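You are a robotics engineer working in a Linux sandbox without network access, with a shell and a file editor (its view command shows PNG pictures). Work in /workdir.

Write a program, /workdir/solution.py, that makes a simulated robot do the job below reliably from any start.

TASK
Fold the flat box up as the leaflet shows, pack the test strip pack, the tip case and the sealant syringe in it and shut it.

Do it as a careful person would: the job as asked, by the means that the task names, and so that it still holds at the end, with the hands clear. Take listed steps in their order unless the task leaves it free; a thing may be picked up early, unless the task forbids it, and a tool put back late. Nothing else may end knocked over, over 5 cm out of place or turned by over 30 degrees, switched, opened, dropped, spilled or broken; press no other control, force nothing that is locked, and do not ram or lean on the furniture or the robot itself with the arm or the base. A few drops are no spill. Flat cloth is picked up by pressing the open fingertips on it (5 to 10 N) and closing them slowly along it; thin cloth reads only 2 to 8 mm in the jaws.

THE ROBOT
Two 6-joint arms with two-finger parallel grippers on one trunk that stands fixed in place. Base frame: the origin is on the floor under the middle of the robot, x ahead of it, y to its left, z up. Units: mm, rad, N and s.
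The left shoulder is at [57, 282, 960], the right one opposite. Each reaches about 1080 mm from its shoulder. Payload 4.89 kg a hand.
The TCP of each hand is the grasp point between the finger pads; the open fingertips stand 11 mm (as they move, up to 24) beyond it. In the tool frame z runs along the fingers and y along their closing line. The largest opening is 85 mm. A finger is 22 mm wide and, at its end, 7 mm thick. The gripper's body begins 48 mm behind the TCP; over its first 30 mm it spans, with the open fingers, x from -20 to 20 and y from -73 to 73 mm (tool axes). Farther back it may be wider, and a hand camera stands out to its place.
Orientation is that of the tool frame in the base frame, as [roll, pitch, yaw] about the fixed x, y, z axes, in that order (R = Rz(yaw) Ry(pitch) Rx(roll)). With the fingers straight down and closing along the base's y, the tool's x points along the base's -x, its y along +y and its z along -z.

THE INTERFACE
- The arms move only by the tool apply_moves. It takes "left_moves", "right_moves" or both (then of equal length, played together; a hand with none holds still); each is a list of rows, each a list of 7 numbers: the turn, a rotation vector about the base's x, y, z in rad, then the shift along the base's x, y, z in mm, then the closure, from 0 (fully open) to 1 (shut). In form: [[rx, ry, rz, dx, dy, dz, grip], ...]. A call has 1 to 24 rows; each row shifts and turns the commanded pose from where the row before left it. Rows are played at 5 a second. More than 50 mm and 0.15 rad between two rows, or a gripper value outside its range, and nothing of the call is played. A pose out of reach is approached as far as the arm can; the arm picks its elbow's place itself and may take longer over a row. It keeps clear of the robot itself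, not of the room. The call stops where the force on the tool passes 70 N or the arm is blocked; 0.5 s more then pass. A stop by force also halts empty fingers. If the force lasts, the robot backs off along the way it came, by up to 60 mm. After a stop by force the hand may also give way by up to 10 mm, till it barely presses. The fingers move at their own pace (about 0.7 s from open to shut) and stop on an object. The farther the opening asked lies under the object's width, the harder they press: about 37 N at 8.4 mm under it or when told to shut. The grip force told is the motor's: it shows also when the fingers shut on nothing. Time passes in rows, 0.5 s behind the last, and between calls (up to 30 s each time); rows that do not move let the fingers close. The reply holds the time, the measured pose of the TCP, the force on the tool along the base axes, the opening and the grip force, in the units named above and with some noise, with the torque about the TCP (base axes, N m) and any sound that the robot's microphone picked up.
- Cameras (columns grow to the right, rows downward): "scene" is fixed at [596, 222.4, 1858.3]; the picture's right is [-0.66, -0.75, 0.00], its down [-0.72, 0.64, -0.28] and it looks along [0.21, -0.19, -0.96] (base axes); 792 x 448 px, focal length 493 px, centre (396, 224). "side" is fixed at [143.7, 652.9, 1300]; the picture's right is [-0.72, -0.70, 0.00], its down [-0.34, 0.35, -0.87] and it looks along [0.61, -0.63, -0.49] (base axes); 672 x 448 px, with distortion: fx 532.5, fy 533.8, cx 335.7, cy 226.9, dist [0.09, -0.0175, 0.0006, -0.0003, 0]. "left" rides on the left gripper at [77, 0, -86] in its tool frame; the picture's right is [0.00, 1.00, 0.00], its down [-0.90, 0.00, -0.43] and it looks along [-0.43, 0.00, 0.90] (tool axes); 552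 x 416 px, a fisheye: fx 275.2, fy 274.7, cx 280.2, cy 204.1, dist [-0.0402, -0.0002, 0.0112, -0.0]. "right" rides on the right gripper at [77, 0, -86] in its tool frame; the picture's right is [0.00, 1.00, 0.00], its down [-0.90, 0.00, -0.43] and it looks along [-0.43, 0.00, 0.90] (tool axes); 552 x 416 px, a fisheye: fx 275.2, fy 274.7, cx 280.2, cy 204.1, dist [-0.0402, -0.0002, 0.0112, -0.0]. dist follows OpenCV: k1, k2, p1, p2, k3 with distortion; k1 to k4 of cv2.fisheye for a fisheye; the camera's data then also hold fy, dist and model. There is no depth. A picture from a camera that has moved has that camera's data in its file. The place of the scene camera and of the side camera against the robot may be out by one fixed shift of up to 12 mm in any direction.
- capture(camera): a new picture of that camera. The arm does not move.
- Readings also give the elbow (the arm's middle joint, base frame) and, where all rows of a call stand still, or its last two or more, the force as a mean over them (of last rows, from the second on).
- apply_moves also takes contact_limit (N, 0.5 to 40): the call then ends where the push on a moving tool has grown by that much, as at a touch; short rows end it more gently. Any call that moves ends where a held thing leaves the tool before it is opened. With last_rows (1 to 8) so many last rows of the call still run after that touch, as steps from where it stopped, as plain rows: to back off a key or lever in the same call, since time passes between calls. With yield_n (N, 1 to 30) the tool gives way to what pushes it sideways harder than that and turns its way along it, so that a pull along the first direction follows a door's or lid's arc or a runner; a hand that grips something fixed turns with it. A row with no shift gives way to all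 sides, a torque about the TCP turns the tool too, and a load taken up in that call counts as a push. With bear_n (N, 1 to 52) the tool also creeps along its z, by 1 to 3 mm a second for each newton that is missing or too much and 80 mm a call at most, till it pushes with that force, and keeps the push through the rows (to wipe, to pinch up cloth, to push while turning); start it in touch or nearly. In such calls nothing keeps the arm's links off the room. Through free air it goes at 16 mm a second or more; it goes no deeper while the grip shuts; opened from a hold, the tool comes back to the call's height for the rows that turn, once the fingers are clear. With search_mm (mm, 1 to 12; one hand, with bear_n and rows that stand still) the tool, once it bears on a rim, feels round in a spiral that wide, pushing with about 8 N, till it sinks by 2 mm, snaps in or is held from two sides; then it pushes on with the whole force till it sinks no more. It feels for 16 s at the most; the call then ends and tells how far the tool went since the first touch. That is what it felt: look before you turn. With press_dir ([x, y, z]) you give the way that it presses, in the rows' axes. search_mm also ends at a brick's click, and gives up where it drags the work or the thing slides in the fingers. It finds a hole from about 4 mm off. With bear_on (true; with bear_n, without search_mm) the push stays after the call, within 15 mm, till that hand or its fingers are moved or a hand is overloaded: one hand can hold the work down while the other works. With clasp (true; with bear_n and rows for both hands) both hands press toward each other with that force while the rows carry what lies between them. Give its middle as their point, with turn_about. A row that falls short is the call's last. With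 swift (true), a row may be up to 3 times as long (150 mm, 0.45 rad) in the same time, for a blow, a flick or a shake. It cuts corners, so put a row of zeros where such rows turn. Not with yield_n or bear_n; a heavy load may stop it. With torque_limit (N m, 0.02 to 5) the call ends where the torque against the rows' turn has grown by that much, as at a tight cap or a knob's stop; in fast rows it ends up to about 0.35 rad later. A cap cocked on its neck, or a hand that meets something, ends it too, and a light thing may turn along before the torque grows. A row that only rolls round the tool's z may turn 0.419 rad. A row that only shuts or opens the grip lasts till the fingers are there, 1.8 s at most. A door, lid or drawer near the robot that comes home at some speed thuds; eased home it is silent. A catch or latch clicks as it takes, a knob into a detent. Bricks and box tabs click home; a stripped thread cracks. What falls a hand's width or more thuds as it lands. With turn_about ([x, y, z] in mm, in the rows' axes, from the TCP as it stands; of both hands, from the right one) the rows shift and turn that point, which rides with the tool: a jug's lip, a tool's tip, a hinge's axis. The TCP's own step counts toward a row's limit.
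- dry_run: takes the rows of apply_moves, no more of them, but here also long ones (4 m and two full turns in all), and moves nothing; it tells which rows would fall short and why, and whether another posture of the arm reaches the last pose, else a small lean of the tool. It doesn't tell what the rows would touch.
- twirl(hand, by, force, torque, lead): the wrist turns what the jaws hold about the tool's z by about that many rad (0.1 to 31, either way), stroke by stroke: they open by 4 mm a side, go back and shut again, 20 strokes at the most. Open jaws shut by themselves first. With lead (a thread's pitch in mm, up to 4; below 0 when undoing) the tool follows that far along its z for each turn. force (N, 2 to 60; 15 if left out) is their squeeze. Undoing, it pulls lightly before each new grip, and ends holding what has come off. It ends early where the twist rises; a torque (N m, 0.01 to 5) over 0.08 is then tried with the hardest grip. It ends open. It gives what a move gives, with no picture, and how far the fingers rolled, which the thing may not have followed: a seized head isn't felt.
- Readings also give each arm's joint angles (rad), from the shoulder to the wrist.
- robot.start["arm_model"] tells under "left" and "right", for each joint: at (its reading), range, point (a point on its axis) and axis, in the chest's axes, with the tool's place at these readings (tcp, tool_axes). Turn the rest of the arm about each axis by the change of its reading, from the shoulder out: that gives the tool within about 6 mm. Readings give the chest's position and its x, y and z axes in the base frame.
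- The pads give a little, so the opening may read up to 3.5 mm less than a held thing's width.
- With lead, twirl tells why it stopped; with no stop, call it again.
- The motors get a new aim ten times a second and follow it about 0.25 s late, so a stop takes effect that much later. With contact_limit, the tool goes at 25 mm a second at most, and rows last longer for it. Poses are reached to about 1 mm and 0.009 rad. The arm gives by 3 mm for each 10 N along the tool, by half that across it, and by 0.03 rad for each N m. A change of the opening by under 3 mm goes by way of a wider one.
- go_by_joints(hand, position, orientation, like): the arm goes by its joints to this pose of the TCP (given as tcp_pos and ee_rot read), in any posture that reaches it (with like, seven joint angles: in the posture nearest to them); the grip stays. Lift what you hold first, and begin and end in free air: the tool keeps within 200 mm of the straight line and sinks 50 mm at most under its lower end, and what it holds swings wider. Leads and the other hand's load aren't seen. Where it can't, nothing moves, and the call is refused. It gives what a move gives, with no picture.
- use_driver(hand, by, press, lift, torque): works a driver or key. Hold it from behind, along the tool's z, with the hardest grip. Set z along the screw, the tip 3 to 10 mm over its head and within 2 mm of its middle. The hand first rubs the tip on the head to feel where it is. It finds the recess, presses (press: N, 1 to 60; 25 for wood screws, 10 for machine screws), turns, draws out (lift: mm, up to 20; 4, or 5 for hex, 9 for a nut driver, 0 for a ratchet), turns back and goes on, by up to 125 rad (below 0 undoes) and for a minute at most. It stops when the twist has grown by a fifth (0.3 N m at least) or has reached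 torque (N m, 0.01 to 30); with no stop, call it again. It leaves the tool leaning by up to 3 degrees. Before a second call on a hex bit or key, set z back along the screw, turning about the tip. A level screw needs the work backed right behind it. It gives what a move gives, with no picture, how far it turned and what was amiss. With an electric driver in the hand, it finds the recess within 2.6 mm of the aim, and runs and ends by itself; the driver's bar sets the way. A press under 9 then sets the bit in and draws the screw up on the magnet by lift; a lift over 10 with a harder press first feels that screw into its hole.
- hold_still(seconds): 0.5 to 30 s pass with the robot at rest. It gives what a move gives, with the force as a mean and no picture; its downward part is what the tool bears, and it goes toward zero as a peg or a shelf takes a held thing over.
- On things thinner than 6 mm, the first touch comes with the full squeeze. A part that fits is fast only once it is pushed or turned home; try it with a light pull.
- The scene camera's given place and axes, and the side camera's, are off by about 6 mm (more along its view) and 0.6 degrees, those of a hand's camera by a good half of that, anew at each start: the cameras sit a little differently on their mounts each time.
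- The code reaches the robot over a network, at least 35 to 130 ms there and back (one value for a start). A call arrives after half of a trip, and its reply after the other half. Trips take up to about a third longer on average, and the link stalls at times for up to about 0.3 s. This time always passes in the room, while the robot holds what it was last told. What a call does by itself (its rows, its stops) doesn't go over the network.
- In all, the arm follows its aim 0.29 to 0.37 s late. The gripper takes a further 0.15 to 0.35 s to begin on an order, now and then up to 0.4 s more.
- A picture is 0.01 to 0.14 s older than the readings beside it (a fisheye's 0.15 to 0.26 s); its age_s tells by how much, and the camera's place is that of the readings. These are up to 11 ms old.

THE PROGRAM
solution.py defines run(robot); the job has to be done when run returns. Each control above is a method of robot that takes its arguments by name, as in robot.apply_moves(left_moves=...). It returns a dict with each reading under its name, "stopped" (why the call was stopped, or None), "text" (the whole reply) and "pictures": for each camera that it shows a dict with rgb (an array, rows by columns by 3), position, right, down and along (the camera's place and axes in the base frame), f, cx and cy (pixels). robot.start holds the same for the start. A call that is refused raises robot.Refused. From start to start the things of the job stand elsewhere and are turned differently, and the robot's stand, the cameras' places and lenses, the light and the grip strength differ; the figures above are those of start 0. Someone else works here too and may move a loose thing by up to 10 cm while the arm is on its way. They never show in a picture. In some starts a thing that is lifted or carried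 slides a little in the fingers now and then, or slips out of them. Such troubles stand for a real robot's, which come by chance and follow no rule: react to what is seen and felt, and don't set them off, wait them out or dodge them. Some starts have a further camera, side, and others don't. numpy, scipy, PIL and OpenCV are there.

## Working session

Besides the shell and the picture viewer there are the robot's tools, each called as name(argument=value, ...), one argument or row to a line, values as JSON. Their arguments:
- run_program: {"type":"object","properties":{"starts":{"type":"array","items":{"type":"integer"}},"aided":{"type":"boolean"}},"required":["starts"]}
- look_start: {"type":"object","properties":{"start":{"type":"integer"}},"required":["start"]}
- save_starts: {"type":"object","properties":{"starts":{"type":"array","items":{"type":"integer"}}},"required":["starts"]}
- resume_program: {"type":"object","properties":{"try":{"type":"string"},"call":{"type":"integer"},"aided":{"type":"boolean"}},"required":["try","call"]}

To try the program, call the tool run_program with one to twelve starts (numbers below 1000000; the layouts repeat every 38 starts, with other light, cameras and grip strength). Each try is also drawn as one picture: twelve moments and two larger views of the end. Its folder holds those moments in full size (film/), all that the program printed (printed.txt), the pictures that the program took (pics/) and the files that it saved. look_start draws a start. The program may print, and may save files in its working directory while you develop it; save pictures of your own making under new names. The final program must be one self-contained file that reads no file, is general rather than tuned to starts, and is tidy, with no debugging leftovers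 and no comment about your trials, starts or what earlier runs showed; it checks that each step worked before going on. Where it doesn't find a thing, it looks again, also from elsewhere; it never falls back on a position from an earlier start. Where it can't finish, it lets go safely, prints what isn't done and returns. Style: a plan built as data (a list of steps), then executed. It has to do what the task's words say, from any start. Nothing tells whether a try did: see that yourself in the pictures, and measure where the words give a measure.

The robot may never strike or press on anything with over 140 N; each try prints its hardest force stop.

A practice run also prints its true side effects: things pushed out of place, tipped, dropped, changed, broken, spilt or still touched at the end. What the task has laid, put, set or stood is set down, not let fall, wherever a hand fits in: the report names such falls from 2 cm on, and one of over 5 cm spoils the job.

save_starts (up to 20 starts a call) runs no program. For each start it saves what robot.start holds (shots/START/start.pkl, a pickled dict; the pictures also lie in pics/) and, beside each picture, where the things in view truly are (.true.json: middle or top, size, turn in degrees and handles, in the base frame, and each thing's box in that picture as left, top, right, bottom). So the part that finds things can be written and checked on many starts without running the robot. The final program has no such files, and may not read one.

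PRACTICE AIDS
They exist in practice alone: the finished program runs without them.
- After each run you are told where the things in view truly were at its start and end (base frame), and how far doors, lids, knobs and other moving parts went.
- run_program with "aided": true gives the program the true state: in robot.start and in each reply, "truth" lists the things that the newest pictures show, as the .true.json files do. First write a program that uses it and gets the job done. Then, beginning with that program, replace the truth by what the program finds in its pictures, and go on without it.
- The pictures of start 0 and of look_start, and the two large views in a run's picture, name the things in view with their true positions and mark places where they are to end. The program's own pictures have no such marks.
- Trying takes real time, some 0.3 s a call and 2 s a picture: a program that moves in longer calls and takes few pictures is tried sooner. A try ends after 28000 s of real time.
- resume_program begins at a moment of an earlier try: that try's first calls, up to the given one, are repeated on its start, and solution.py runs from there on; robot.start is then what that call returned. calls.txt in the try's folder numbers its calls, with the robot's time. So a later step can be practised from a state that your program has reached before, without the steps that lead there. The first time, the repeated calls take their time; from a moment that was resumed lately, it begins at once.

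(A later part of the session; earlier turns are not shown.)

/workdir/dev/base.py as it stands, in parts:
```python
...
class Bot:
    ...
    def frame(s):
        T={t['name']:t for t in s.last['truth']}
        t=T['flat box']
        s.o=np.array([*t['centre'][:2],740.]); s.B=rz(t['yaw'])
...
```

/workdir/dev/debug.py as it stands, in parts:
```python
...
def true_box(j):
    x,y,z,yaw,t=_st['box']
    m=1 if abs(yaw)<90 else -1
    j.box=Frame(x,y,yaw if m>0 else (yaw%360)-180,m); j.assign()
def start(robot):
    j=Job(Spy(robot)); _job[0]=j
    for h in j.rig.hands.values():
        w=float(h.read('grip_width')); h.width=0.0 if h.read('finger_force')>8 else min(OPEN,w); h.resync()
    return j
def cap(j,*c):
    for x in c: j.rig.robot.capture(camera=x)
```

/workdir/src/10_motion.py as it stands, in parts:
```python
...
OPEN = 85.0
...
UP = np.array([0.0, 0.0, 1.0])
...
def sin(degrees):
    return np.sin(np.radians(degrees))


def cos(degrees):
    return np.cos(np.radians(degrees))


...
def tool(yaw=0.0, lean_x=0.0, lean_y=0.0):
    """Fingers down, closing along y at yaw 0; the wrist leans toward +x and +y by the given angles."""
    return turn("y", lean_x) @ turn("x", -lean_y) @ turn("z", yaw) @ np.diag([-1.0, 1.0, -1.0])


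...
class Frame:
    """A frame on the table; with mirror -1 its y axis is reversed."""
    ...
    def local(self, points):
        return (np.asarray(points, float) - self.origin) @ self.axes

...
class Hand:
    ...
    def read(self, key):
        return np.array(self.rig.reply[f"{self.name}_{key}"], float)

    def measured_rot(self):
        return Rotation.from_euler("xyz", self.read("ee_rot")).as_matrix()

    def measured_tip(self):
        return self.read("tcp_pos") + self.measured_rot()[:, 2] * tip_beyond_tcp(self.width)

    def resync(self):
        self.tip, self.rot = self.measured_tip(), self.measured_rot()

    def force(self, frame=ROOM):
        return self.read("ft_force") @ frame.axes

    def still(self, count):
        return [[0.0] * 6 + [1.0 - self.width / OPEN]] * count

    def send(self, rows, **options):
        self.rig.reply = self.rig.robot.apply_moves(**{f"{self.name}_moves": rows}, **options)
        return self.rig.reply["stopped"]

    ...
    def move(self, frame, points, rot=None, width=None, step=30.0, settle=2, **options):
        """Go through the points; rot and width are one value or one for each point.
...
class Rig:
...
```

```bash
cd /workdir && cat src/00_head.py src/10_motion.py src/30_fold.py
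```

```text
import cv2
import numpy as np
from scipy.spatial.transform import Rotation

TABLE = 740.0
OPEN = 85.0
HANDS = ("left", "right")
UP = np.array([0.0, 0.0, 1.0])


class Trouble(Exception):
    """A step did not go as it should."""


def sin(degrees):
    return np.sin(np.radians(degrees))


def cos(degrees):
    return np.cos(np.radians(degrees))


def turn(axis, degrees):
    return Rotation.from_euler(axis, degrees, degrees=True).as_matrix()


def tool(yaw=0.0, lean_x=0.0, lean_y=0.0):
    """Fingers down, closing along y at yaw 0; the wrist leans toward +x and +y by the given angles."""
    return turn("y", lean_x) @ turn("x", -lean_y) @ turn("z", yaw) @ np.diag([-1.0, 1.0, -1.0])


def tip_beyond_tcp(width):
    """The fingers swing on links, so their ends stand farther out the more they are shut."""
    return 24.0 - 0.935 * (56.94 - np.sqrt(57.15 ** 2 - (width / 2 - 4.9) ** 2))


class Frame:
    """A frame on the table; with mirror -1 its y axis is reversed."""

    def __init__(self, x=0.0, y=0.0, yaw=0.0, mirror=1):
        self.x, self.y, self.yaw, self.mirror = x, y, yaw, mirror
        self.origin = np.array([x, y, TABLE])
        self.axes = turn("z", yaw) @ np.diag([1.0, mirror, 1.0])

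    def world(self, points):
        return np.asarray(points, float) @ self.axes.T + self.origin

    def local(self, points):
        return (np.asarray(points, float) - self.origin) @ self.axes

    def world_rot(self, rot):
        return self.axes @ rot @ np.diag([1.0, self.mirror, 1.0])


ROOM = Frame()


class Hand:
    """One arm, steered by the point midway between the ends of its fingers."""

    def __init__(self, rig, name):
        self.rig, self.name = rig, name
        self.width = OPEN
        self.resync()

    def read(self, key):
        return np.array(self.rig.reply[f"{self.name}_{key}"], float)

    def measured_rot(self):
        return Rotation.from_euler("xyz", self.read("ee_rot")).as_matrix()

    def measured_tip(self):
        return self.read("tcp_pos") + self.measured_rot()[:, 2] * tip_beyond_tcp(self.width)

    def resync(self):
        self.tip, self.rot = self.measured_tip(), self.measured_rot()

    def force(self, frame=ROOM):
        return self.read("ft_force") @ frame.axes

    def still(self, count):
        return [[0.0] * 6 + [1.0 - self.width / OPEN]] * count

    def send(self, rows, **options):
        self.rig.reply = self.rig.robot.apply_moves(**{f"{self.name}_moves": rows}, **options)
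        return self.rig.reply["stopped"]

    def wait(self, rows=3):
        self.send(self.still(rows))

    def rows_to(self, tip, rot, width, step):
        """Rows that carry the commanded pose straight to the given one."""
        swing = Rotation.from_matrix(rot @ self.rot.T).as_rotvec()
        count = int(max(1, np.ceil(np.linalg.norm(tip - self.tip) / step),
                        np.ceil(np.linalg.norm(swing) / min(0.12, step / 80))))
        rows = []
        before = self.tip - self.rot[:, 2] * tip_beyond_tcp(self.width)
        for part in np.arange(1, count + 1) / count:
            opening = self.width + part * (width - self.width)
            along = Rotation.from_rotvec(swing * part).apply(self.rot[:, 2])
            tcp = self.tip + part * (tip - self.tip) - along * tip_beyond_tcp(opening)
            rows.append([float(v) for v in (*swing / count, *tcp - before, np.clip(1 - opening / OPEN, 0, 1))])
            before = tcp
        self.tip, self.rot, self.width = tip, rot, float(width)
        return rows

    def move(self, frame, points, rot=None, width=None, step=30.0, settle=2, **options):
        """Go through the points; rot and width are one value or one for each point.

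        Returns whether a contact_limit ended the move; any other stop is Trouble.
        """
        points = np.reshape(points, (-1, 3))
        rots = [self.rot] if rot is None else [frame.world_rot(r) for r in np.reshape(rot, (-1, 3, 3))]
        rots = np.broadcast_to(rots, (len(points), 3, 3))
        widths = np.broadcast_to(self.width if width is None else width, len(points))
        rows = []
        for point, to_rot, to_width in zip(frame.world(points), rots, widths):
            rows += self.rows_to(point, to_rot.copy(), to_width, step)
        rows += self.still(settle)
        for first in range(0, len(rows), 24):
            chunk = rows[first:first + 24]
            stopped = self.send(chunk, **options)
            if stopped:
                self.width = OPEN * (1 - chunk[-1][6])
                self.wait()
                self.resync()
                if "contact_limit" in options and "as much as was asked" in stopped:
                    return True
                raise Trouble(f"the {self.name} arm {stopped}")
        return False

    def grip(self, width):
        """Set the opening while the wrist stands still; returns the opening that results."""
        self.tip = self.tip + self.rot[:, 2] * (tip_beyond_tcp(width) - tip_beyond_tcp(self.width))
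        self.width = float(width)
        self.wait(4)
        return float(self.read("grip_width"))


class Rig:
    def __init__(self, robot):
        self.robot, self.reply = robot, robot.start
        self.hands = {name: Hand(self, name) for name in HANDS}


SIDE_X, EAR_Y, WALL_Y = 96.5, 88.2, 91.5


def crease_point(angle, along, outside=0.0):
    """(outward, height) of a point on a panel that is folded up by angle, seen from its crease."""
    return np.array([along * cos(angle) + outside * sin(angle), 1.5 + along * sin(angle) - outside * cos(angle)])


class Job:
    def __init__(self, robot):
        self.rig = Rig(robot)

    def assign(self):
        left, right = self.rig.hands["left"], self.rig.hands["right"]
        self.front, self.rear = (right, left) if self.box.mirror > 0 else (left, right)

    def at(self, hand):
        return self.box.local(hand.tip)

    def hop(self, hand, point, rot=None, width=None, via=(), height=110.0, settle=2):
        """Up, across and down to a point of the box's frame."""
        x, y, z = self.at(hand)
        if z < height - 1:
            hand.move(self.box, (x, y, height), settle=0, step=20)
        over = [(*p[:2], max(height, point[2])) for p in (*via, point)]
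        hand.move(self.box, over, tool() if rot is None else rot, width, step=40, settle=0)
        if point[2] < height:
            hand.move(self.box, point, step=20, settle=settle)

    def park(self, hand):
        self.hop(hand, (-40, -330 if hand is self.front else 400, 160))

    def press(self, hand, force):
        """Bear down on what lies under the fingers and keep the push."""
        self.free = hand.tip - hand.measured_tip()
        hand.send(hand.still(6), bear_n=force, bear_on=True)
        for _ in range(2):
            drift = hand.force() * [1, 1, 0]
            if np.linalg.norm(drift) < 2.5:
                break
            shift = drift / 3.0
            hand.tip = hand.tip + shift
            hand.send([[0.0, 0.0, 0.0, *map(float, shift), 1 - hand.width / OPEN]] + hand.still(4), bear_n=force, bear_on=True)

    def hold(self, hand, x, y, force=35.0):
        self.hop(hand, (x, y, 8), width=OPEN)
        hand.move(self.box, (x, y, 2.5), step=3)
        self.press(hand, force)

    def unhold(self, hand):
        hand.send([[0, 0, 0, 0, 0, 4.0, 1 - hand.width / OPEN]] * 8 + hand.still(3))
        hand.tip[2] = hand.measured_tip()[2]

    def raise_edge(self, hand, place, length, force, top=40):
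        """Press the fingertip against a flat panel's edge and lift it by friction. place maps (outward, height) to the tip."""
        outward = place(1, 0) - place(0, 0)
        reach = length - force / 4
        hand.move(self.box, [place(length + 5, -2), place(reach, -2)], step=3, settle=4)
        for _ in range(5):
            missing = force - hand.force(self.box) @ outward
            if missing < 1.5:
                break
            reach -= min(4.0, missing / 1.8)
            hand.move(self.box, place(reach, -1.5), step=2, settle=4)
        hand.move(self.box, [place(reach * cos(a), (length - 2) * sin(a) - 1) for a in np.arange(4, top + 1, 4)], step=4, settle=0)

    def fold(self, hand, crease, outward, length, force, angle, dwell=12, via=()):
        outward = np.array([*outward, 0.0])
        half = abs(outward @ [11.0, 7.0, 0.0])

        def place(out, height):
            return np.array([*crease, height]) + outward * (out + half)

        self.hop(hand, place(length + 6, 9), width=0, via=via)
        self.raise_edge(hand, place, length, force)
        arc = [place(*crease_point(a, 0.62 * length, 1.5)) for a in np.linspace(60, angle, 2 + int(angle - 60) // 10)]
        hand.move(self.box, arc, step=7, settle=dwell)
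        hand.move(self.box, arc[-2:0:-3] + [place(length * 0.9, length * 0.6)], step=20, settle=0)

    def roof_point(self, wall, roof, along=38.0):
        """Where the front hand's tip is when its inner finger bears on the inner wall."""
        out, height = (crease_point(wall, 51.1) + crease_point(wall + min(90, 0.35 * (roof - wall)), 6.9)
                       + crease_point(roof, along, 1.5) - [0, 3.0])
        return np.array([0.0, -WALL_Y - out - self.front.width / 2 - 7.0, height])

    def front_wall(self):
        hand = self.front
        width = 50.0

        def place(out, height):
            return np.array([0.0, -146.0 - out - width / 2 - 7.0, height])

        self.hop(hand, place(60, 9), width=width)
        self.raise_edge(hand, place, 53.5, 12.0)
        for wall, roof in ((5, 70), (8, 100), (20, 105), (35, 115), (50, 127), (65, 140), (78, 150), (90, 160)):
            hand.move(self.box, self.roof_point(wall, roof), step=5, settle=3)

    def draw_side(self, sign, upright):
        hand = self.rear

        def pose(angle):
            out, height = crease_point(angle, 26.0, -33.0)
            return (sign * (SIDE_X + out), EAR_Y - 1, height), tool(lean_x=sign * (upright - angle))

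        point, rot = pose(54)
        self.hop(hand, point - rot[:, 2] * 45, rot, 36.0)
        hand.move(self.box, point, step=10)
        hand.grip(0)
        for a in (62, 70, 78, 85, 92):
            hand.move(self.box, *pose(a), step=3, settle=3)

    def let_go(self, hand):
        hand.grip(30)
        hand.move(ROOM, ROOM.local(hand.tip - hand.rot[:, 2] * 60), step=15)
```

```bash
cd /workdir && cat dev/debug.py dev/t.py dev/mk dev/lg dev/last.py dev/cam.py
```

```text
np.set_printoptions(precision=1,suppress=True,linewidth=200)
_log=open('log.txt','w')
def log(*a):
    _log.write(' '.join(map(str,a))+'\n'); _log.flush()
SH={'left front ear':'LFE','right front ear':'RFE','left back ear':'LBE','right back ear':'RBE','left side':'LS','right side':'RS','front wall':'FW','wall top':'WT','inner wall':'IW','back wall':'BW','lid':'LID','left lid wing':'LW','right lid wing':'RW','lid flap':'FL'}
_st={}; _job=[None]; _n=[0]
def _truth(r):
    o=''
    for t in r.get('truth',[]):
        n=t['name'][9:]
        if n in SH: k,v=SH[n],round(t['now'])
        elif t['name']=='flat box': k,v='box',tuple(int(x) for x in (*t['centre'],t['yaw'],t['tilt']))
        elif 'tilt' in t: k,v=t['name'].split()[-1],tuple(int(x) for x in (*t['centre'],t['yaw'],t['tilt']))
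        else: continue
        if _st.get(k,0)!=v: o+=f' {k}={v}'.replace(', ',',')
        _st[k]=v
    return o
class Spy:
    def __init__(s,r): s.r=r; s.start=r.start; s.Refused=r.Refused; _truth(r.start)
    def __getattr__(s,k): return getattr(s.r,k)
    def capture(s,**k):
        r=s.r.capture(**k); _n[0]+=1
        t=_truth(r)
        if t: log(f'#{_n[0]} cap',t)
        return r
    def apply_moves(s,**k):
        r=s.r.apply_moves(**k); _n[0]+=1; j=_job[0]
        j.rig.reply=r; fr=getattr(j,'box',None) or ROOM
        for n in HANDS:
            if n+'_moves' in k:
                h=j.rig.hands[n]
                ex=[l for l in r['text'].split('\n') if not l.startswith(('left','right','chest','clock'))]
                f=lambda v:','.join(f'{x:.0f}' for x in v)
                log(f"#{_n[0]} {r['clock']:.0f}s",n[0],f(fr.local(h.measured_tip())),'F',f(h.force(fr)),f"w{float(h.read('grip_width')):.0f}"+_truth(r),' '.join(ex)[:110])
        return r
def true_box(j):
    x,y,z,yaw,t=_st['box']
    m=1 if abs(yaw)<90 else -1
    j.box=Frame(x,y,yaw if m>0 else (yaw%360)-180,m); j.assign()
def start(robot):
    j=Job(Spy(robot)); _job[0]=j
    for h in j.rig.hands.values():
        w=float(h.read('grip_width')); h.width=0.0 if h.read('finger_force')>8 else min(OPEN,w); h.resync()
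    return j
def cap(j,*c):
    for x in c: j.rig.robot.capture(camera=x)
def run(robot):
    j=start(robot); true_box(j)
    F,L=j.front,j.rear
    j.park(F); j.park(L); cap(j,'scene')
    j.hold(F,0,20,14)
    to=Frame(590,-60,0)
    F.move(to,(0,20,2.5),tool(),step=8,bear_n=14)
    j.unhold(F); F.resync(); true_box(j)
    j.hold(F,0,-60)
    for s in (-1,1): j.fold(L,(s*132,EAR_Y),(0,1),58.3,8,160,20,via=[(0,200)])
    j.unhold(F); j.park(F); j.park(L); cap(j,'scene')
    j.hold(L,0,70)
    for s in (-1,1): j.fold(F,(s*118,-EAR_Y),(0,-1),60,8,115,via=[(0,-160)])
    j.fold(F,(SIDE_X,-20),(1,0),51.2,13,94,20)
    j.fold(F,(-SIDE_X,-20),(-1,0),51.2,13,94,20,via=[(140,-130),(-140,-130)])
    j.hop(F,(-140,-150,110)); cap(j,'side','right','left')
    j.front_wall()
    cap(j,'side','right','left')
#!/bin/bash
cd /workdir; cat src/*.py "$@" > solution.py; python3 -m py_compile solution.py
#!/bin/bash
d=$(ls -d /workdir/runs/* | tail -${2:-1} | head -1); echo $d $(date +%H:%M); tail -${1:-100} $d/log.txt | cut -c1-200
import cv2,glob,numpy as np,sys
r=sorted(glob.glob('/workdir/runs/*'))[-1]
a=sys.argv[1:]
if a and not a[0].lstrip('-').isdigit(): r=glob.glob('/workdir/runs/'+a.pop(0)[1:]+'*')[0]
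f=sorted(glob.glob(r+'/pics/*.png'))
f=f[int(a[0]):int(a[1]) if len(a)>1 else None] if a else f[-4:]
ims=[]
for x in f:
    im=cv2.imread(x); s=min(640/im.shape[1],420/im.shape[0]); im=cv2.resize(im,None,fx=s,fy=s,interpolation=cv2.INTER_AREA)
    o=np.zeros((420,640,3),'u1'); o[:im.shape[0],:im.shape[1]]=im; cv2.putText(o,x.split('/')[-1],(5,20),0,0.6,(0,255,255),2); ims.append(o)
c=2 if len(ims)<=4 else 3
while len(ims)%c: ims.append(ims[0]*0)
cv2.imwrite('/workdir/view/a.png',np.vstack([np.hstack(ims[i:i+c]) for i in range(0,len(ims),c)]))
print(r,len(f))
import numpy as np, cv2
def axes(p): return np.array([p['right'],p['down'],p['along']],float)
def K(p): return np.array([[p['f'],0,p['cx']],[0,p.get('fy',p['f']),p['cy']],[0,0,1.]])
def rays(p,uv):
    uv=np.asarray(uv,float).reshape(-1,1,2)
    if p.get('model')=='fisheye': n=cv2.fisheye.undistortPoints(uv,K(p),np.asarray(p['dist'],float))
    else: n=cv2.undistortPoints(uv,K(p),np.asarray(p.get('dist',[0,0,0,0,0]),float))
    n=np.c_[n.reshape(-1,2),np.ones(len(uv))]
    return n@axes(p)
def onplane(p,uv,z):
    r=rays(p,uv); o=np.asarray(p['position'],float)
    return o+r*((z-o[2])/r[:,2])[:,None]
def project(p,P):
    c=(np.asarray(P,float).reshape(-1,3)-p['position'])@axes(p).T
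    d=p.get('dist')
    if p.get('model')=='fisheye':
        r=np.hypot(c[:,0],c[:,1]); t=np.arctan2(r,c[:,2])
        td=t*(1+d[0]*t**2+d[1]*t**4+d[2]*t**6+d[3]*t**8)
        n=c[:,:2]*(td/np.maximum(r,1e-9))[:,None]
    else:
        n=c[:,:2]/c[:,2:]
        if d is not None:
            r2=(n**2).sum(1); x,y=n.T
            k=1+d[0]*r2+d[1]*r2**2+d[4]*r2**3
            n=np.c_[x*k+2*d[2]*x*y+d[3]*(r2+2*x*x),y*k+d[2]*(r2+2*y*y)+2*d[3]*x*y]
    return n*[p['f'],p.get('fy',p['f'])]+[p['cx'],p['cy']]
```

```bash
cd /workdir && dev/lg 110; cat shots/2/pics/000_scene.true.json | head -c 5000
```

```text
/workdir/runs/012_start2 14:06
#1 2s r -39,-333,157 F -0,-0,1 w85 
#2 4s l -37,403,161 F 0,0,0 w85 
#4 6s r -1,21,111 F -0,0,0 w85 
#5 9s r -0,19,7 F -0,-0,1 w85 
#6 10s r -0,20,3 F 0,-0,2 w85 
#7 12s r -0,20,2 F -4,-2,16 w86 
#8 14s r -0,20,2 F 2,1,14 w86 
#9 19s r -127,82,-1 F 3,-2,12 w88 box=(614,-89,741,-3,0) pack=(616,329,749,-71,0) LBE=1 
#10 22s r -128,81,25 F 0,-0,0 w85 box=(613,-89,741,-3,0) 
#11 23s r -25,47,109 F -0,-1,-0 w85 
#12 25s r 0,-59,108 F -0,-1,-0 w85 
#13 27s r -1,-59,6 F 0,0,1 w85 
#14 29s r -1,-59,3 F 0,1,-0 w85 
#15 30s r -1,-59,2 F -11,-2,33 w86 
#16 32s r -1,-59,2 F -0,-1,35 w86 
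#17 35s l -130,163,115 F -0,1,0 w0 
#18 37s l -130,164,12 F -0,-1,0 w0 
#19 40s l -129,155,1 F -0,0,-0 w0 
#20 42s l -130,152,1 F 0,3,0 w0 
#21 44s l -130,151,0 F -0,9,0 w0 LBE=0 
#22 47s l -130,137,38 F -0,2,1 w0 LBE=41 
#23 53s l -131,66,18 F -0,1,0 w0 LBE=150 LFE=1 
#24 56s l -131,66,18 F 0,1,1 w0 
#25 57s l -129,150,38 F 0,1,1 w0 LBE=87 
#26 59s l -130,152,113 F -0,1,-1 w0 
#27 61s l 134,163,113 F 0,-1,0 w0 
#28 64s l 134,164,12 F -0,-0,-0 w0 
#29 67s l 133,155,-0 F 0,-0,0 w0 
#30 69s l 134,153,1 F -0,4,-0 w0 RBE=1 
#31 71s l 135,152,1 F -1,6,-0 w0 
#32 72s l 135,152,1 F 2,6,0 w0 RBE=0 
#33 74s l 135,152,1 F 2,9,0 w0 RBE=1 
#34 77s l 134,137,39 F 3,4,4 w0 box=(613,-90,741,-3,0) RBE=42 
#35 84s l 134,65,18 F -0,0,0 w0 RBE=150 RFE=1 
#36 86s l 134,65,18 F 0,0,1 w0 
#37 88s l 134,152,38 F -0,0,0 w0 RBE=87 
#38 91s r -3,-61,19 F -0,-0,-1 w85 box=(612,-90,742,-3,0) 
#39 93s r -3,-60,111 F 1,-1,0 w85 
#40 95s r -40,-328,162 F 1,-0,-0 w85 leaflet=(992,-88,873,-84,0) 
#41 97s l 134,151,112 F 0,0,-0 w0 
#42 99s l -35,406,161 F 0,-0,0 w0 
#44 103s l 3,75,115 F 1,-0,-1 w85 
#45 105s l 1,75,10 F -1,-1,-0 w85 
#46 107s l 1,75,5 F 0,0,0 w85 
#47 109s l 1,75,2 F -13,5,35 w86 box=(612,-90,741,-3,0) 
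#48 110s l 1,75,2 F 0,2,36 w86 
#49 114s r -112,-161,107 F 0,-1,0 w0 
#50 116s r -118,-160,8 F 1,-0,0 w0 
#51 119s r -117,-155,-0 F -2,-6,8 w0 
#52 121s r -117,-155,-0 F -1,-7,5 w0 
#53 125s r -117,-140,38 F -0,-6,3 w0 LFE=40 
#54 131s r -117,-81,54 F -7,-3,46 w0 LFE=101 
#55 132s r -119,-149,38 F -0,0,-0 w0 LFE=42 
#56 134s r -119,-146,110 F 0,0,1 w0 LFE=43 
#57 136s r 118,-163,111 F 0,0,0 w0 
#58 138s r 119,-161,9 F -1,-1,-0 w0 
#59 141s r 119,-155,-0 F 1,-5,4 w0 
#60 143s r 119,-155,-0 F -1,-9,5 w0 
#61 148s r 119,-140,39 F -1,-5,4 w0 RFE=41 
#62 153s r 121,-76,53 F -1,7,30 w0 box=(613,-89,741,-3,0) RFE=108 
#63 155s r 117,-149,37 F -0,-0,-0 w0 RFE=46 RS=1 
#64 156s r 117,-149,111 F 0,-0,-0 w0 
#65 159s r 162,-19,111 F 0,-0,0 w0 
#66 162s r 164,-21,9 F -0,-1,1 w0 
#67 165s r 158,-20,-0 F 7,0,4 w0 
#68 167s r 157,-21,0 F 11,-3,1 w0 box=(611,-89,741,-3,0) 
#69 169s r 156,-22,0 F 13,-3,0 w0 
#70 172s r 145,-22,31 F 8,-5,1 w0 box=(610,-89,741,-3,0) RS=39 
#71 177s r 108,-21,34 F 3,-1,0 w0 RS=88 
#72 178s r 108,-21,34 F 3,-0,-0 w0 
#73 180s r 153,-19,33 F -1,1,-0 w0 RS=49 
#74 182s r 154,-21,109 F 0,-1,0 w0 
#75 185s r -161,-21,111 F -0,-0,0 w0 
#76 188s r -164,-23,8 F -0,-0,-0 w0 
#77 190s r -161,-21,-0 F -14,-4,7 w0 box=(611,-89,741,-3,0) 
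#78 193s r -149,-22,30 F -12,-4,2 w0 box=(613,-89,741,-3,0) LS=35 
#79 199s r -107,-20,33 F -0,-0,0 w0 box=(616,-89,741,-2,0) LS=12 
#80 200s r -107,-20,33 F -0,-0,1 w0 
#81 202s r -155,-20,31 F -0,-1,-0 w0 
#82 203s r -155,-21,109 F -0,0,-0 w0 
#83 205s r -141,-152,110 F -0,-1,-0 w0 
#87 207s r 4,-237,110 F -0,0,-0 w50 
#88 209s r 0,-239,8 F -1,0,1 w50 syringe=(576,-358,750,-145,0) 
#89 212s r -0,-229,-0 F 2,-4,4 w50 
#90 214s r -1,-227,0 F 0,-5,4 w51 
#91 216s r -1,-224,0 F 1,-7,6 w52 FW=1 
#92 218s r -1,-221,0 F -0,-6,4 w52 FW=2 
#93 220s r -1,-217,0 F -1,-6,4 w52 IW=1 WT=1 
#94 222s r -1,-212,0 F -0,-3,5 w51 IW=0 WT=0 FW=0 
#95 225s r -1,-203,32 F 0,-1,1 w50 
#96 227s r -1,-195,45 F 2,-0,0 w50 
#97 230s r -1,-174,51 F -0,-0,0 w50 
#98 231s r -1,-168,61 F 0,1,-0 w50 
#99 234s r -1,-154,73 F 0,0,-0 w50 
#100 236s r -0,-137,79 F 1,0,0 w50 
#101 238s r -1,-118,80 F -0,-0,-0 w50 
#102 240s r 0,-101,79 F -1,-0,-0 w50 
#103 242s r -0,-88,73 F -0,1,1 w50 
{"time_s": 0.0, "things": [{"name": "flat box", "centre": [725.0, -113.0, 741.0], "size": [193.0, 183.0, 3.0], "yaw": 4.0, "tilt": 0, "foot_top_z": [740.0, 743.0], "box": [411, 134, 513, 234]}, {"name": "test strip pack", "centre": [622.0, 310.0, 749.0], "size": [110.0, 45.0, 18.0], "yaw": -64.0, "tilt": 0, "foot_top_z": [740.0, 758.0], "box": [267, 125, 313, 147]}, {"name": "flat box inside", "top": [725.0, -112.0, 743.0], "size": [166.0, 146.0], "yaw": 4.0}, {"name": "tip case", "centre": [834.0, -412.0, 750.0], "size": [70.0, 44.0, 20.0], "yaw": 90.0, "tilt": 0, "foot_top_z": [740.0, 760.0], "box": [579, 188, 608, 211]}, {"name": "sealant syringe", "centre": [583.0, -355.0, 750.0], "size": [34.0, 112.0, 20.0], "yaw": -145.0, "tilt": 0, "foot_top_z": [740.0, 760.0], "box": [503, 274, 555, 289]}, {"name": "flat box left front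 ear", "centre": [612.0, -239.0, 741.0], "handles": [[624.0, -261.0, 741.0]], "moves": "turns", "axis": [-1.0, -0.07, 0.0], "pivot": [609.0, -210.0, 741.0], "now": -0.0, "shut_open": [90.0, 0.0], "box": [473, 235, 504, 259]}, {"name": "flat box inner wall", "centre": [738.0, -287.0, 741.0], "handles": [[739.0, -305.0, 741.0]], "moves": "turns", "axis": [-1.0, -0.07, 0.0], "pivot": [736.0, -262.0, 741.0], "now": -0.0, "shut_open": [90.0, 0.0], "box": [505, 175, 554, 251]}, {"name": "flat box left lid wing", "centre": [597.0, 110.0, 741.0], "handles": [[581.0, 121.0, 741.0]], "moves": "turns", "axis": [-0.07, 1.0, 0.0], "pivot": [617.0, 109.0, 741.0], "now": 0.0, "shut_open": [90.0, 0.0], "box": [329, 163, 390, 198]}, {"name": "flat box wall top", "centre": [736.0, -259.0, 741.0], "moves": "turns", "axis": [-1.0, -0.07, 0.0], "pivot": [736.0, -256.0, 741.0], "now": -0.0, "shut_open": [90.0, 0.0], "box": [503, 174, 535, 243]}, {"name": "flat box front wall", "centre": [734.0, -230.0, 741.0], "moves": "turns", "axis": [-1.0, -0.07, 0.0], "pivot": [732.0, -205.0, 741.0], "now": -0.0, "shut_open": [90.0, 0.0], "box": [482, 164, 533, 244]}, {"name": "flat box left back ear", "centre": [595.0, -6.0, 741.0], "handles": [[604.0, 17.0, 741.0]], "moves": "turns", "axis": [1.0, 0.07, 0.0], "pivot": [596.0, -34.0, 741.0], "now": 0.0, "shut_open": [90.0, 0.0], "box": [383, 194, 412, 220]}, {"name": "flat box lid", "centre": [709.0, 115.0, 741.0], "moves": "turns", "axis": [1.0, 0.07, 0.0], "pivot": [715.0, 29.0, 741.0], "now": 0.0, "shut_open": [90.0, 0.0], "box": [329, 100, 425, 191]}, {"name": "flat box lid flap", "centre": [701.0, 223.0, 741.0], "handles": [[700.0, 236.0, 741.0]], "moves": "turns", "axis": [1.0, 0.07, 0.0], "pivot": [702.0, 201.0, 741.0], "now": 0.0, "shut_open": [90.0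, 0.0], "box": [317, 99, 362, 160]}, {"name": "flat box left side", "centre": [604.0, -122.0, 741.0], "moves": "turns", "axis": [-0.07, 1.0, 0.0], "pivot": [629.0, -120.0, 741.0], "now": 0.0, "shut_open": [90.0, 0.0], "box": [403, 202, 481, 253]}, {"name": "flat box back wall", "centre": [717.0, 4.0, 741.0], "moves": "turns", "axis": [1.0, 0.07, 0.0], "pivot": [719.0, -22.0, 741.0], "now": -0.0, "shut_open": [90.0, 0.0], "box": [392, 126, 444, 201]}, {"name": "flat box right front ear", "centre": [856.0, -222.0, 741.0], "handles": [[853.0, -245.0, 741.0]], "moves": "turns", "axis": [-1.0, -0.07, 0.0], "pivot": [854.0, -192.0, 741.0], "now": -0.0, "shut_open": [90.0, 0.0], "box": [512, 147, 541, 173]}]}
```

View /workdir/runs/012_start2/film.png

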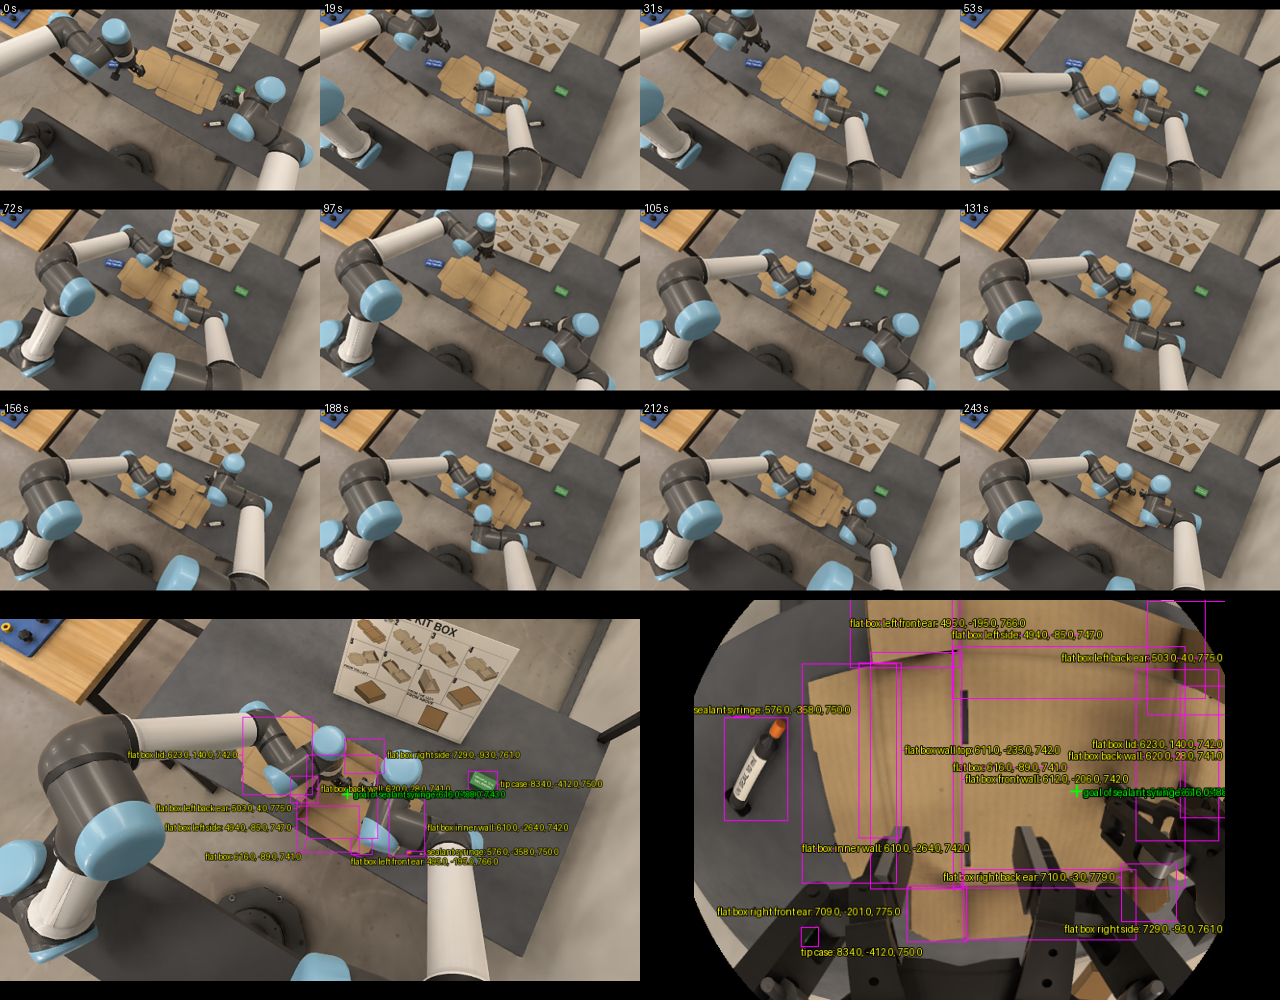

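View /workdir/start0/pics/000_side.png

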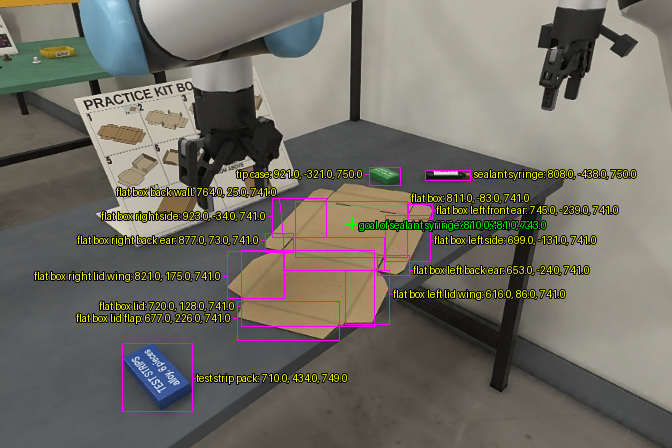

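```bash
cd /workdir
python3 - <<'E'
import re
p='src/10_motion.py'; s=open(p).read()
s=s.replace('''    def grip(self, width):''','''    def true_up(self):
        """In free air: take out what the arm is off from where it should be."""
        for _ in range(2):
            shift = self.tip - self.measured_tip()
            swing = Rotation.from_matrix(self.rot @ self.measured_rot().T).as_rotvec()
            if np.linalg.norm(shift) < 0.9 and np.linalg.norm(swing) < 0.012:
                break
            self.send([[*map(float, swing), *map(float, shift), 1.0 - self.width / OPEN]] + self.still(2))

    def grip(self, width):''')
open(p,'w').write(s)
E
cat > src/30_fold.py <<'E'
SIDE_X, EAR_Y, WALL_Y = 96.5, 88.2, 91.5


def crease_point(angle, along, outside=0.0):
    """(outward, height) of a point on a panel that is folded up by angle, seen from its crease."""
    return np.array([along * cos(angle) + outside * sin(angle), 1.5 + along * sin(angle) - outside * cos(angle)])


class Panel:
    """A panel that lies flat: a point of its crease, the way to its free edge and how far that is."""

    def __init__(self, crease, outward, length, force):
        self.crease, self.outward = np.array([*crease, 0.0]), np.array([*outward, 0.0])
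        self.length, self.force = length, force

    def tip(self, out, height):
        """Where the shut fingertip is when its leading edge is at (out, height)."""
        return self.crease + self.outward * (out + abs(self.outward @ [11.0, 7.0, 0.0])) + UP * height


class Job:
    def __init__(self, robot):
        self.rig = Rig(robot)

    def assign(self):
        left, right = self.rig.hands["left"], self.rig.hands["right"]
        self.front, self.rear = (right, left) if self.box.mirror > 0 else (left, right)

    def at(self, hand):
        return self.box.local(hand.tip)

    def hop(self, hand, point, rot=None, width=None, via=(), height=100.0):
        """Up, across and down to a point of the box's frame."""
        x, y, z = self.at(hand)
        if z < height - 1:
            hand.move(self.box, (x, y, height), settle=0, step=25)
        over = [(*p[:2], max(height, point[2])) for p in (*via, point)]
        hand.move(self.box, over, tool() if rot is None else rot, width, step=45, settle=0)
        hand.move(self.box, point, step=20, settle=3)
        hand.true_up()

    def park(self, hand):
        self.hop(hand, (-40, -330 if hand is self.front else 400, 160))

    def press(self, hand, force):
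        """Bear down on what lies under the fingers and keep the push."""
        hand.send(hand.still(6), bear_n=force, bear_on=True)
        for _ in range(2):
            drift = hand.force() * [1, 1, 0]
            if np.linalg.norm(drift) < 2.5:
                break
            shift = drift / 3.0
            hand.tip = hand.tip + shift
            hand.send([[0.0, 0.0, 0.0, *map(float, shift), 1 - hand.width / OPEN]] + hand.still(4), bear_n=force, bear_on=True)

    def hold(self, hand, x, y, force=35.0):
        self.hop(hand, (x, y, 8), width=OPEN)
        hand.move(self.box, (x, y, 2.5), step=3)
        self.press(hand, force)

    def unhold(self, hand):
        hand.send([[0, 0, 0, 0, 0, 4.0, 1 - hand.width / OPEN]] * 8 + hand.still(3))
        hand.tip[2] = hand.measured_tip()[2]

    def loosen(self, hand, panel, via=(), top=40):
        """Press the fingertip against a flat panel's edge and lift it by friction, so that it stays ajar."""
        length = panel.length
        self.hop(hand, panel.tip(length + 6, 9), width=0, via=via)
        reach = length - panel.force / 3
        hand.move(self.box, [panel.tip(length + 5, -2), panel.tip(reach, -2)], step=3, settle=3)
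        for _ in range(5):
            missing = panel.force - hand.force(self.box) @ panel.outward
            if missing < 1.5:
                break
            reach -= min(4.0, missing / 1.8)
            hand.move(self.box, panel.tip(reach, -1.5), step=2, settle=3)
        arc = [panel.tip(reach * cos(a), (length - 2) * sin(a) - 1) for a in np.arange(4, top + 1, 4)]
        hand.move(self.box, arc, step=5, settle=8)
        hand.move(self.box, [panel.tip(length + 4, length * sin(top) - 6), panel.tip(length + 4, 4)], step=8, settle=0)

    def swing(self, hand, panel, angle, dwell=0, lap=14.0):
        """Push a panel that stands ajar round its crease."""
        length = panel.length
        arc = [crease_point(a, length, 1.5) - [0, lap] for a in np.arange(15, min(angle, 90) + 1, 7.5)]
        if angle > 90:
            arc += [crease_point(a, length - lap, 1.5) for a in np.linspace(90, angle, 2 + int(angle - 90) // 10)[1:]]
        arc = [panel.tip(out, max(height, 3.0)) for out, height in arc]
        hand.move(self.box, arc, step=9, settle=dwell)
        return arc

    def fold(self, hand, panel, angle, via=()):
        self.loosen(hand, panel, via)
        arc = self.swing(hand, panel, angle, 20)
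        hand.move(self.box, arc[-3:3:-2] + [panel.tip(panel.length, panel.length * 0.55)], step=20, settle=0)

    def pinch_side(self, hand, sign, y=-35.0):
        self.hop(hand, (sign * 116, y, 24), tool(90), 56.0)
        hand.move(self.box, (sign * 82, y, 24), step=6, settle=0)
        hand.move(self.box, [(sign * x, y, 24) for x in np.linspace(82, SIDE_X, 8)], width=np.linspace(56, 10, 8), settle=1)
        hand.move(self.box, (sign * SIDE_X, y, 24), width=0, settle=4)

    def pin_ears(self, hand, sign, rest=53.0):
        def tip(angle):
            along, inward, finger = (41.8, 53.9, 42.5) if angle < 62 else (45.1, 47.7, 49.5)
            out, height = crease_point(angle, along, -inward)
            return np.array([sign * (SIDE_X + out - finger), EAR_Y, height - 2.0])

        self.hop(hand, tip(rest) + UP * 12, tool(-90), OPEN)
        hand.move(self.box, tip(rest), step=3)
        for a in np.linspace(rest, 90, 5)[1:]:
            hand.move(self.box, tip(a), step=3)
        self.press(hand, 25)

    def roof_point(self, wall, roof):
        """Where the shut fingertip is when it bears on the inner wall."""
        along, corner = (41.0, 7.0) if roof <= 180 else (27.0, -7.0)
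        out, height = crease_point(wall, 51.1) + crease_point((wall + roof) / 2, 6.9) + crease_point(roof, along, 1.5) - [0, 3.0]
        return np.array([0.0, -WALL_Y - out - corner, height])

E
cat > dev/t.py <<'E'
def run(robot):
    j=start(robot); true_box(j)
    F,L=j.front,j.rear
    j.park(F); j.park(L); cap(j,'scene')
    j.hold(F,0,60,14)
    to=Frame(610,-70,0)
    F.move(to,(0,60,2.5),tool(),step=8,bear_n=14)
    j.unhold(F); F.resync(); true_box(j)
    j.hold(F,0,-60); true_box(j)
    for s in (-1,1): j.fold(L,Panel((s*126,EAR_Y),(0,1),58.3,8),157,via=[(0,200)])
    j.unhold(F); j.park(F); j.park(L); cap(j,'scene')
    j.hold(L,0,70); true_box(j)
    for s in (-1,1): j.fold(F,Panel((s*118,-EAR_Y),(0,-1),60,8),157,via=[(0,-160)])
    j.fold(F,Panel((SIDE_X,-20),(1,0),51.2,12),97)
    j.fold(F,Panel((-SIDE_X,-20),(-1,0),51.2,12),97,via=[(140,-130),(-140,-130)])
    iw=Panel((0,-146),(0,-1),53.5,12)
    j.loosen(F,iw,via=[(-140,-150)]); true_box(j)
    j.pinch_side(F,-1,-50)
    j.unhold(L); true_box(j)
    j.pin_ears(L,1)
    cap(j,'left','right')
    F.move(j.box,j.at(F),width=30,settle=3)
    j.hop(F,iw.tip(60,5),width=0,via=[(-100,-150)])
    cap(j,'scene')
E
dev/mk dev/debug.py dev/t.py
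```

```text
(no output)
```

run_program(
  starts=[2],
  aided=true,
)

```text
start 2: the program ran to its end; ended at 319 s after 141 calls; force stops 0; side effects: kit box right back ear is still touched; kit box left back ear is still touched; picture: runs/013_start2/film.png
truly, at the start (base frame, mm): flat box middle [725.0, -113.0, 741.0], turned 4.0 degrees; test strip pack middle [622.0, 310.0, 749.0], turned -64.0 degrees; flat box inside top [725.0, -112.0, 743.0], turned 4.0 degrees; tip case middle [834.0, -412.0, 750.0], turned 90.0 degrees; sealant syringe middle [583.0, -355.0, 750.0], turned -145.0 degrees; flat box left front ear middle [612.0, -239.0, 741.0], turned to -0.0 degrees (shut 90.0, open 0.0); flat box inner wall middle [738.0, -287.0, 741.0], turned to -0.0 degrees (shut 90.0, open 0.0); flat box left lid wing middle [597.0, 110.0, 741.0], turned to 0.0 degrees (shut 90.0, open 0.0); flat box wall top middle [736.0, -259.0, 741.0], turned to -0.0 degrees (shut 90.0, open 0.0); flat box front wall middle [734.0, -230.0, 741.0], turned to -0.0 degrees (shut 90.0, open 0.0); flat box left back ear middle [595.0, -6.0, 741.0], turned to 0.0 degrees (shut 90.0, open 0.0); flat box lid middle [709.0, 115.0, 741.0], turned to 0.0 degrees (shut 90.0, open 0.0); flat box lid flap middle [701.0, 223.0, 741.0], turned to 0.0 degrees (shut 90.0, open 0.0); flat box left side middle [604.0, -122.0, 741.0], turned to 0.0 degrees (shut 90.0, open 0.0); flat box back wall middle [717.0, 4.0, 741.0], turned to -0.0 degrees (shut 90.0, open 0.0); flat box right front ear middle [856.0, -222.0, 741.0], turned to -0.0 degrees (shut 90.0, open 0.0)
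truly, at the end (base frame, mm): flat box middle [638.0, -92.0, 741.0], turned 0.0 degrees; test strip pack middle [616.0, 326.0, 749.0], turned -71.0 degrees; flat box inside top [638.0, -90.0, 743.0], turned 0.0 degrees; tip case middle [834.0, -412.0, 750.0], turned 90.0 degrees; sealant syringe middle [583.0, -355.0, 750.0], turned -145.0 degrees; flat box inner wall middle [638.0, -266.0, 746.0], turned to 5.2 degrees (shut 90.0, open 0.0); flat box back wall middle [638.0, 25.0, 741.0], turned to 0.2 degrees (shut 90.0, open 0.0); flat box right back ear middle [705.0, -4.0, 766.0], turned to 90.2 degrees (shut 90.0, open 0.0); flat box left back ear middle [571.0, -4.0, 766.0], turned to 89.3 degrees (shut 90.0, open 0.0); flat box wall top middle [638.0, -238.0, 742.0], turned to 4.3 degrees (shut 90.0, open 0.0); flat box front wall middle [638.0, -209.0, 742.0], turned to 0.0 degrees (shut 90.0, open 0.0); flat box right side middle [734.0, -92.0, 767.0], turned to 92.0 degrees (shut 90.0, open 0.0); flat box left side middle [542.0, -92.0, 767.0], turned to 92.0 degrees (shut 90.0, open 0.0); flat box right front ear middle [704.0, -180.0, 766.0], turned to 90.0 degrees (shut 90.0, open 0.0); flat box left front ear middle [572.0, -181.0, 766.0], turned to 89.4 degrees (shut 90.0, open 0.0); flat box lid middle [638.0, 137.0, 742.0], turned to -0.1 degrees (shut 90.0, open 0.0)
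truly, parts that move: flat box left front ear turns from 90 (shut) to 0 (open) degrees: -0 at the start, -0 to 154.4 on the way, 89.4 at the end; flat box inner wall turns from 90 (shut) to 0 (open) degrees: -0 at the start, -0 to 20.2 on the way, 5.2 at the end; flat box left lid wing turns from 90 (shut) to 0 (open) degrees: 0 at the start, -0.1 to 0.2 on the way, 0.1 at the end; flat box wall top turns from 90 (shut) to 0 (open) degrees: -0 at the start, -0 to 18.5 on the way, 4.3 at the end; flat box front wall turns from 90 (shut) to 0 (open) degrees: -0 at the start, -0 to -0 on the way, 0 at the end; flat box left back ear turns from 90 (shut) to 0 (open) degrees: 0 at the start, 0 to 153 on the way, 89.3 at the end; flat box lid turns from 90 (shut) to 0 (open) degrees: 0 at the start, -0.1 to 0.1 on the way, -0.1 at the end; flat box lid flap turns from 90 (shut) to 0 (open) degrees: 0 at the start, 0 to 0 on the way, -0 at the end
```

```bash
cd /workdir && dev/lg 200 | grep -E "=|runs|stop|short" | cut -c1-150; dev/lg 28
```

```text
/workdir/runs/013_start2 14:14
#13 20s r -1,59,3 F -1,-1,4 w85 box=(726,-113,741,4,0) 
#16 28s r -106,110,-0 F 5,-1,13 w88 box=(639,-92,741,0,0) pack=(616,326,749,-71,0) 
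#17 30s r -109,110,3 F 0,-0,0 w85 box=(637,-92,742,0,0) stopped in row 5 (right hand): the held thing left the tool; the commanded pose is now the mea
#21 36s r 0,-59,3 F 1,-0,2 w85 box=(637,-92,741,0,0) 
#29 56s l -127,139,36 F -1,6,4 w0 LBE=39 
#30 58s l -127,158,3 F -1,0,-0 w0 LBE=16 
#31 64s l -128,57,21 F 0,-0,-0 w0 LBE=153 
#33 70s l -126,153,33 F -0,1,-0 w0 LBE=89 
#39 84s l 126,139,37 F -0,5,2 w0 RBE=40 
#40 86s l 126,157,6 F -2,2,1 w0 RBE=13 
#41 92s l 124,56,20 F -1,1,0 w0 box=(638,-93,741,0,0) RBE=154 
#43 98s l 127,154,32 F -0,-0,-0 w0 RBE=89 
#44 101s r -2,-60,17 F -1,0,-0 w85 box=(637,-92,742,0,0) 
#46 105s r -42,-329,160 F 0,-0,-1 w85 leaflet=(992,-88,873,-84,0) 
#59 127s l -0,70,3 F 0,-0,1 w85 box=(637,-92,741,0,0) 
#68 148s r -119,-139,38 F -4,-6,4 w0 LFE=40 
#69 150s r -119,-159,3 F -0,-0,0 w0 LFE=17 LS=1 
#70 156s r -118,-54,21 F 0,0,0 w0 LFE=154 LS=0 
#72 161s r -118,-155,34 F -0,0,0 w0 LFE=90 
#80 180s r 120,-141,37 F 1,-5,3 w0 RFE=38 
#81 182s r 118,-160,4 F 0,1,0 w0 RFE=16 
#82 187s r 118,-54,21 F 1,-0,0 w0 box=(638,-92,741,0,0) RFE=155 
#84 193s r 118,-156,34 F 0,-0,-0 w0 RFE=90 
#90 204s r 158,-22,0 F 12,-2,2 w0 box=(637,-92,741,0,0) 
#91 209s r 142,-21,31 F 0,-1,-0 w0 box=(636,-92,741,0,0) RS=12 
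#93 216s r 107,-21,40 F 4,-0,1 w0 RS=90 
#95 220s r 158,-19,29 F -0,0,-0 w0 RS=51 
#97 225s r -163,-23,101 F -0,-0,0 w0 LBE=88 
#101 236s r -148,-19,31 F -12,-4,3 w0 box=(637,-92,741,0,0) LS=36 
#102 238s r -163,-19,5 F 0,0,0 w0 LS=14 
#103 243s r -108,-18,39 F -4,-1,2 w0 box=(638,-92,741,0,0) LS=92 
#105 247s r -158,-19,29 F 1,0,0 w0 LS=51 
#112 263s r -1,-192,33 F -0,-11,4 w0 box=(637,-92,741,0,0) IW=20 WT=18 
#113 265s r -2,-209,2 F -0,-2,0 w0 IW=5 WT=4 
#119 277s r -82,-48,24 F -3,-1,1 w57 LS=75 
#120 280s r -97,-49,23 F -1,1,-0 w10 LS=85 
#121 282s r -96,-49,24 F -3,0,1 w3 LS=89 
#122 285s l -5,72,15 F 0,0,1 w85 box=(639,-92,742,0,0) 
#124 290s l 35,88,101 F -0,0,-0 w85 box=(639,-92,741,0,0) 
#125 292s l 36,90,78 F 0,0,-0 w85 box=(638,-92,741,0,0) 
#127 294s l 36,88,78 F 0,-1,0 w85 box=(638,-92,742,0,0) 
#128 296s l 36,88,67 F 0,0,2 w85 box=(638,-92,741,0,0) LS=90 LFE=89 RS=50 
#129 298s l 26,88,63 F -0,-0,3 w86 RS=60 
#130 300s l 15,88,58 F -1,1,3 w86 RBE=88 RS=69 
#131 302s l 8,86,53 F -0,1,3 w85 RBE=90 RS=77 
#132 304s l -1,87,46 F 0,-0,2 w85 RS=87 
#133 306s l 1,87,35 F -0,2,18 w88 LS=91 LBE=89 RS=92 
#136 309s r -98,-49,23 F 0,-0,0 w30 LS=92 
/workdir/runs/013_start2 14:14
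#111 259s r -1,-204,-0 F -1,-11,6 w0 
#112 263s r -1,-192,33 F -0,-11,4 w0 box=(637,-92,741,0,0) IW=20 WT=18 
#113 265s r -2,-209,2 F -0,-2,0 w0 IW=5 WT=4 
#114 267s r -1,-209,100 F 1,-1,-0 w0 
#115 270s r -118,-49,99 F -0,0,-0 w57 
#116 272s r -119,-49,23 F -0,-1,-1 w57 
#117 274s r -115,-51,23 F 0,-0,0 w57 
#118 275s r -116,-49,24 F 0,-1,0 w57 
#119 277s r -82,-48,24 F -3,-1,1 w57 LS=75 
#120 280s r -97,-49,23 F -1,1,-0 w10 LS=85 
#121 282s r -96,-49,24 F -3,0,1 w3 LS=89 
#122 285s l -5,72,15 F 0,0,1 w85 box=(639,-92,742,0,0) 
#123 286s l -3,72,101 F -1,1,-0 w85 
#124 290s l 35,88,101 F -0,0,-0 w85 box=(639,-92,741,0,0) 
#125 292s l 36,90,78 F 0,0,-0 w85 box=(638,-92,741,0,0) 
#126 293s l 35,88,77 F 0,0,-1 w85 
#127 294s l 36,88,78 F 0,-1,0 w85 box=(638,-92,742,0,0) 
#128 296s l 36,88,67 F 0,0,2 w85 box=(638,-92,741,0,0) LS=90 LFE=89 RS=50 
#129 298s l 26,88,63 F -0,-0,3 w86 RS=60 
#130 300s l 15,88,58 F -1,1,3 w86 RBE=88 RS=69 
#131 302s l 8,86,53 F -0,1,3 w85 RBE=90 RS=77 
#132 304s l -1,87,46 F 0,-0,2 w85 RS=87 
#133 306s l 1,87,35 F -0,2,18 w88 LS=91 LBE=89 RS=92 
#136 309s r -98,-49,23 F 0,-0,0 w30 LS=92 
#137 311s r -100,-49,101 F -0,-0,0 w30 
#138 315s r 0,-212,101 F 1,-0,-1 w0 
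#139 317s r 0,-211,5 F 0,0,0 w0 
#140 319s r -0,-213,4 F 0,0,0 w0 
```

```bash
cd /workdir && python3 dev/last.py -3
```

```text
/workdir/runs/013_start2 3
```

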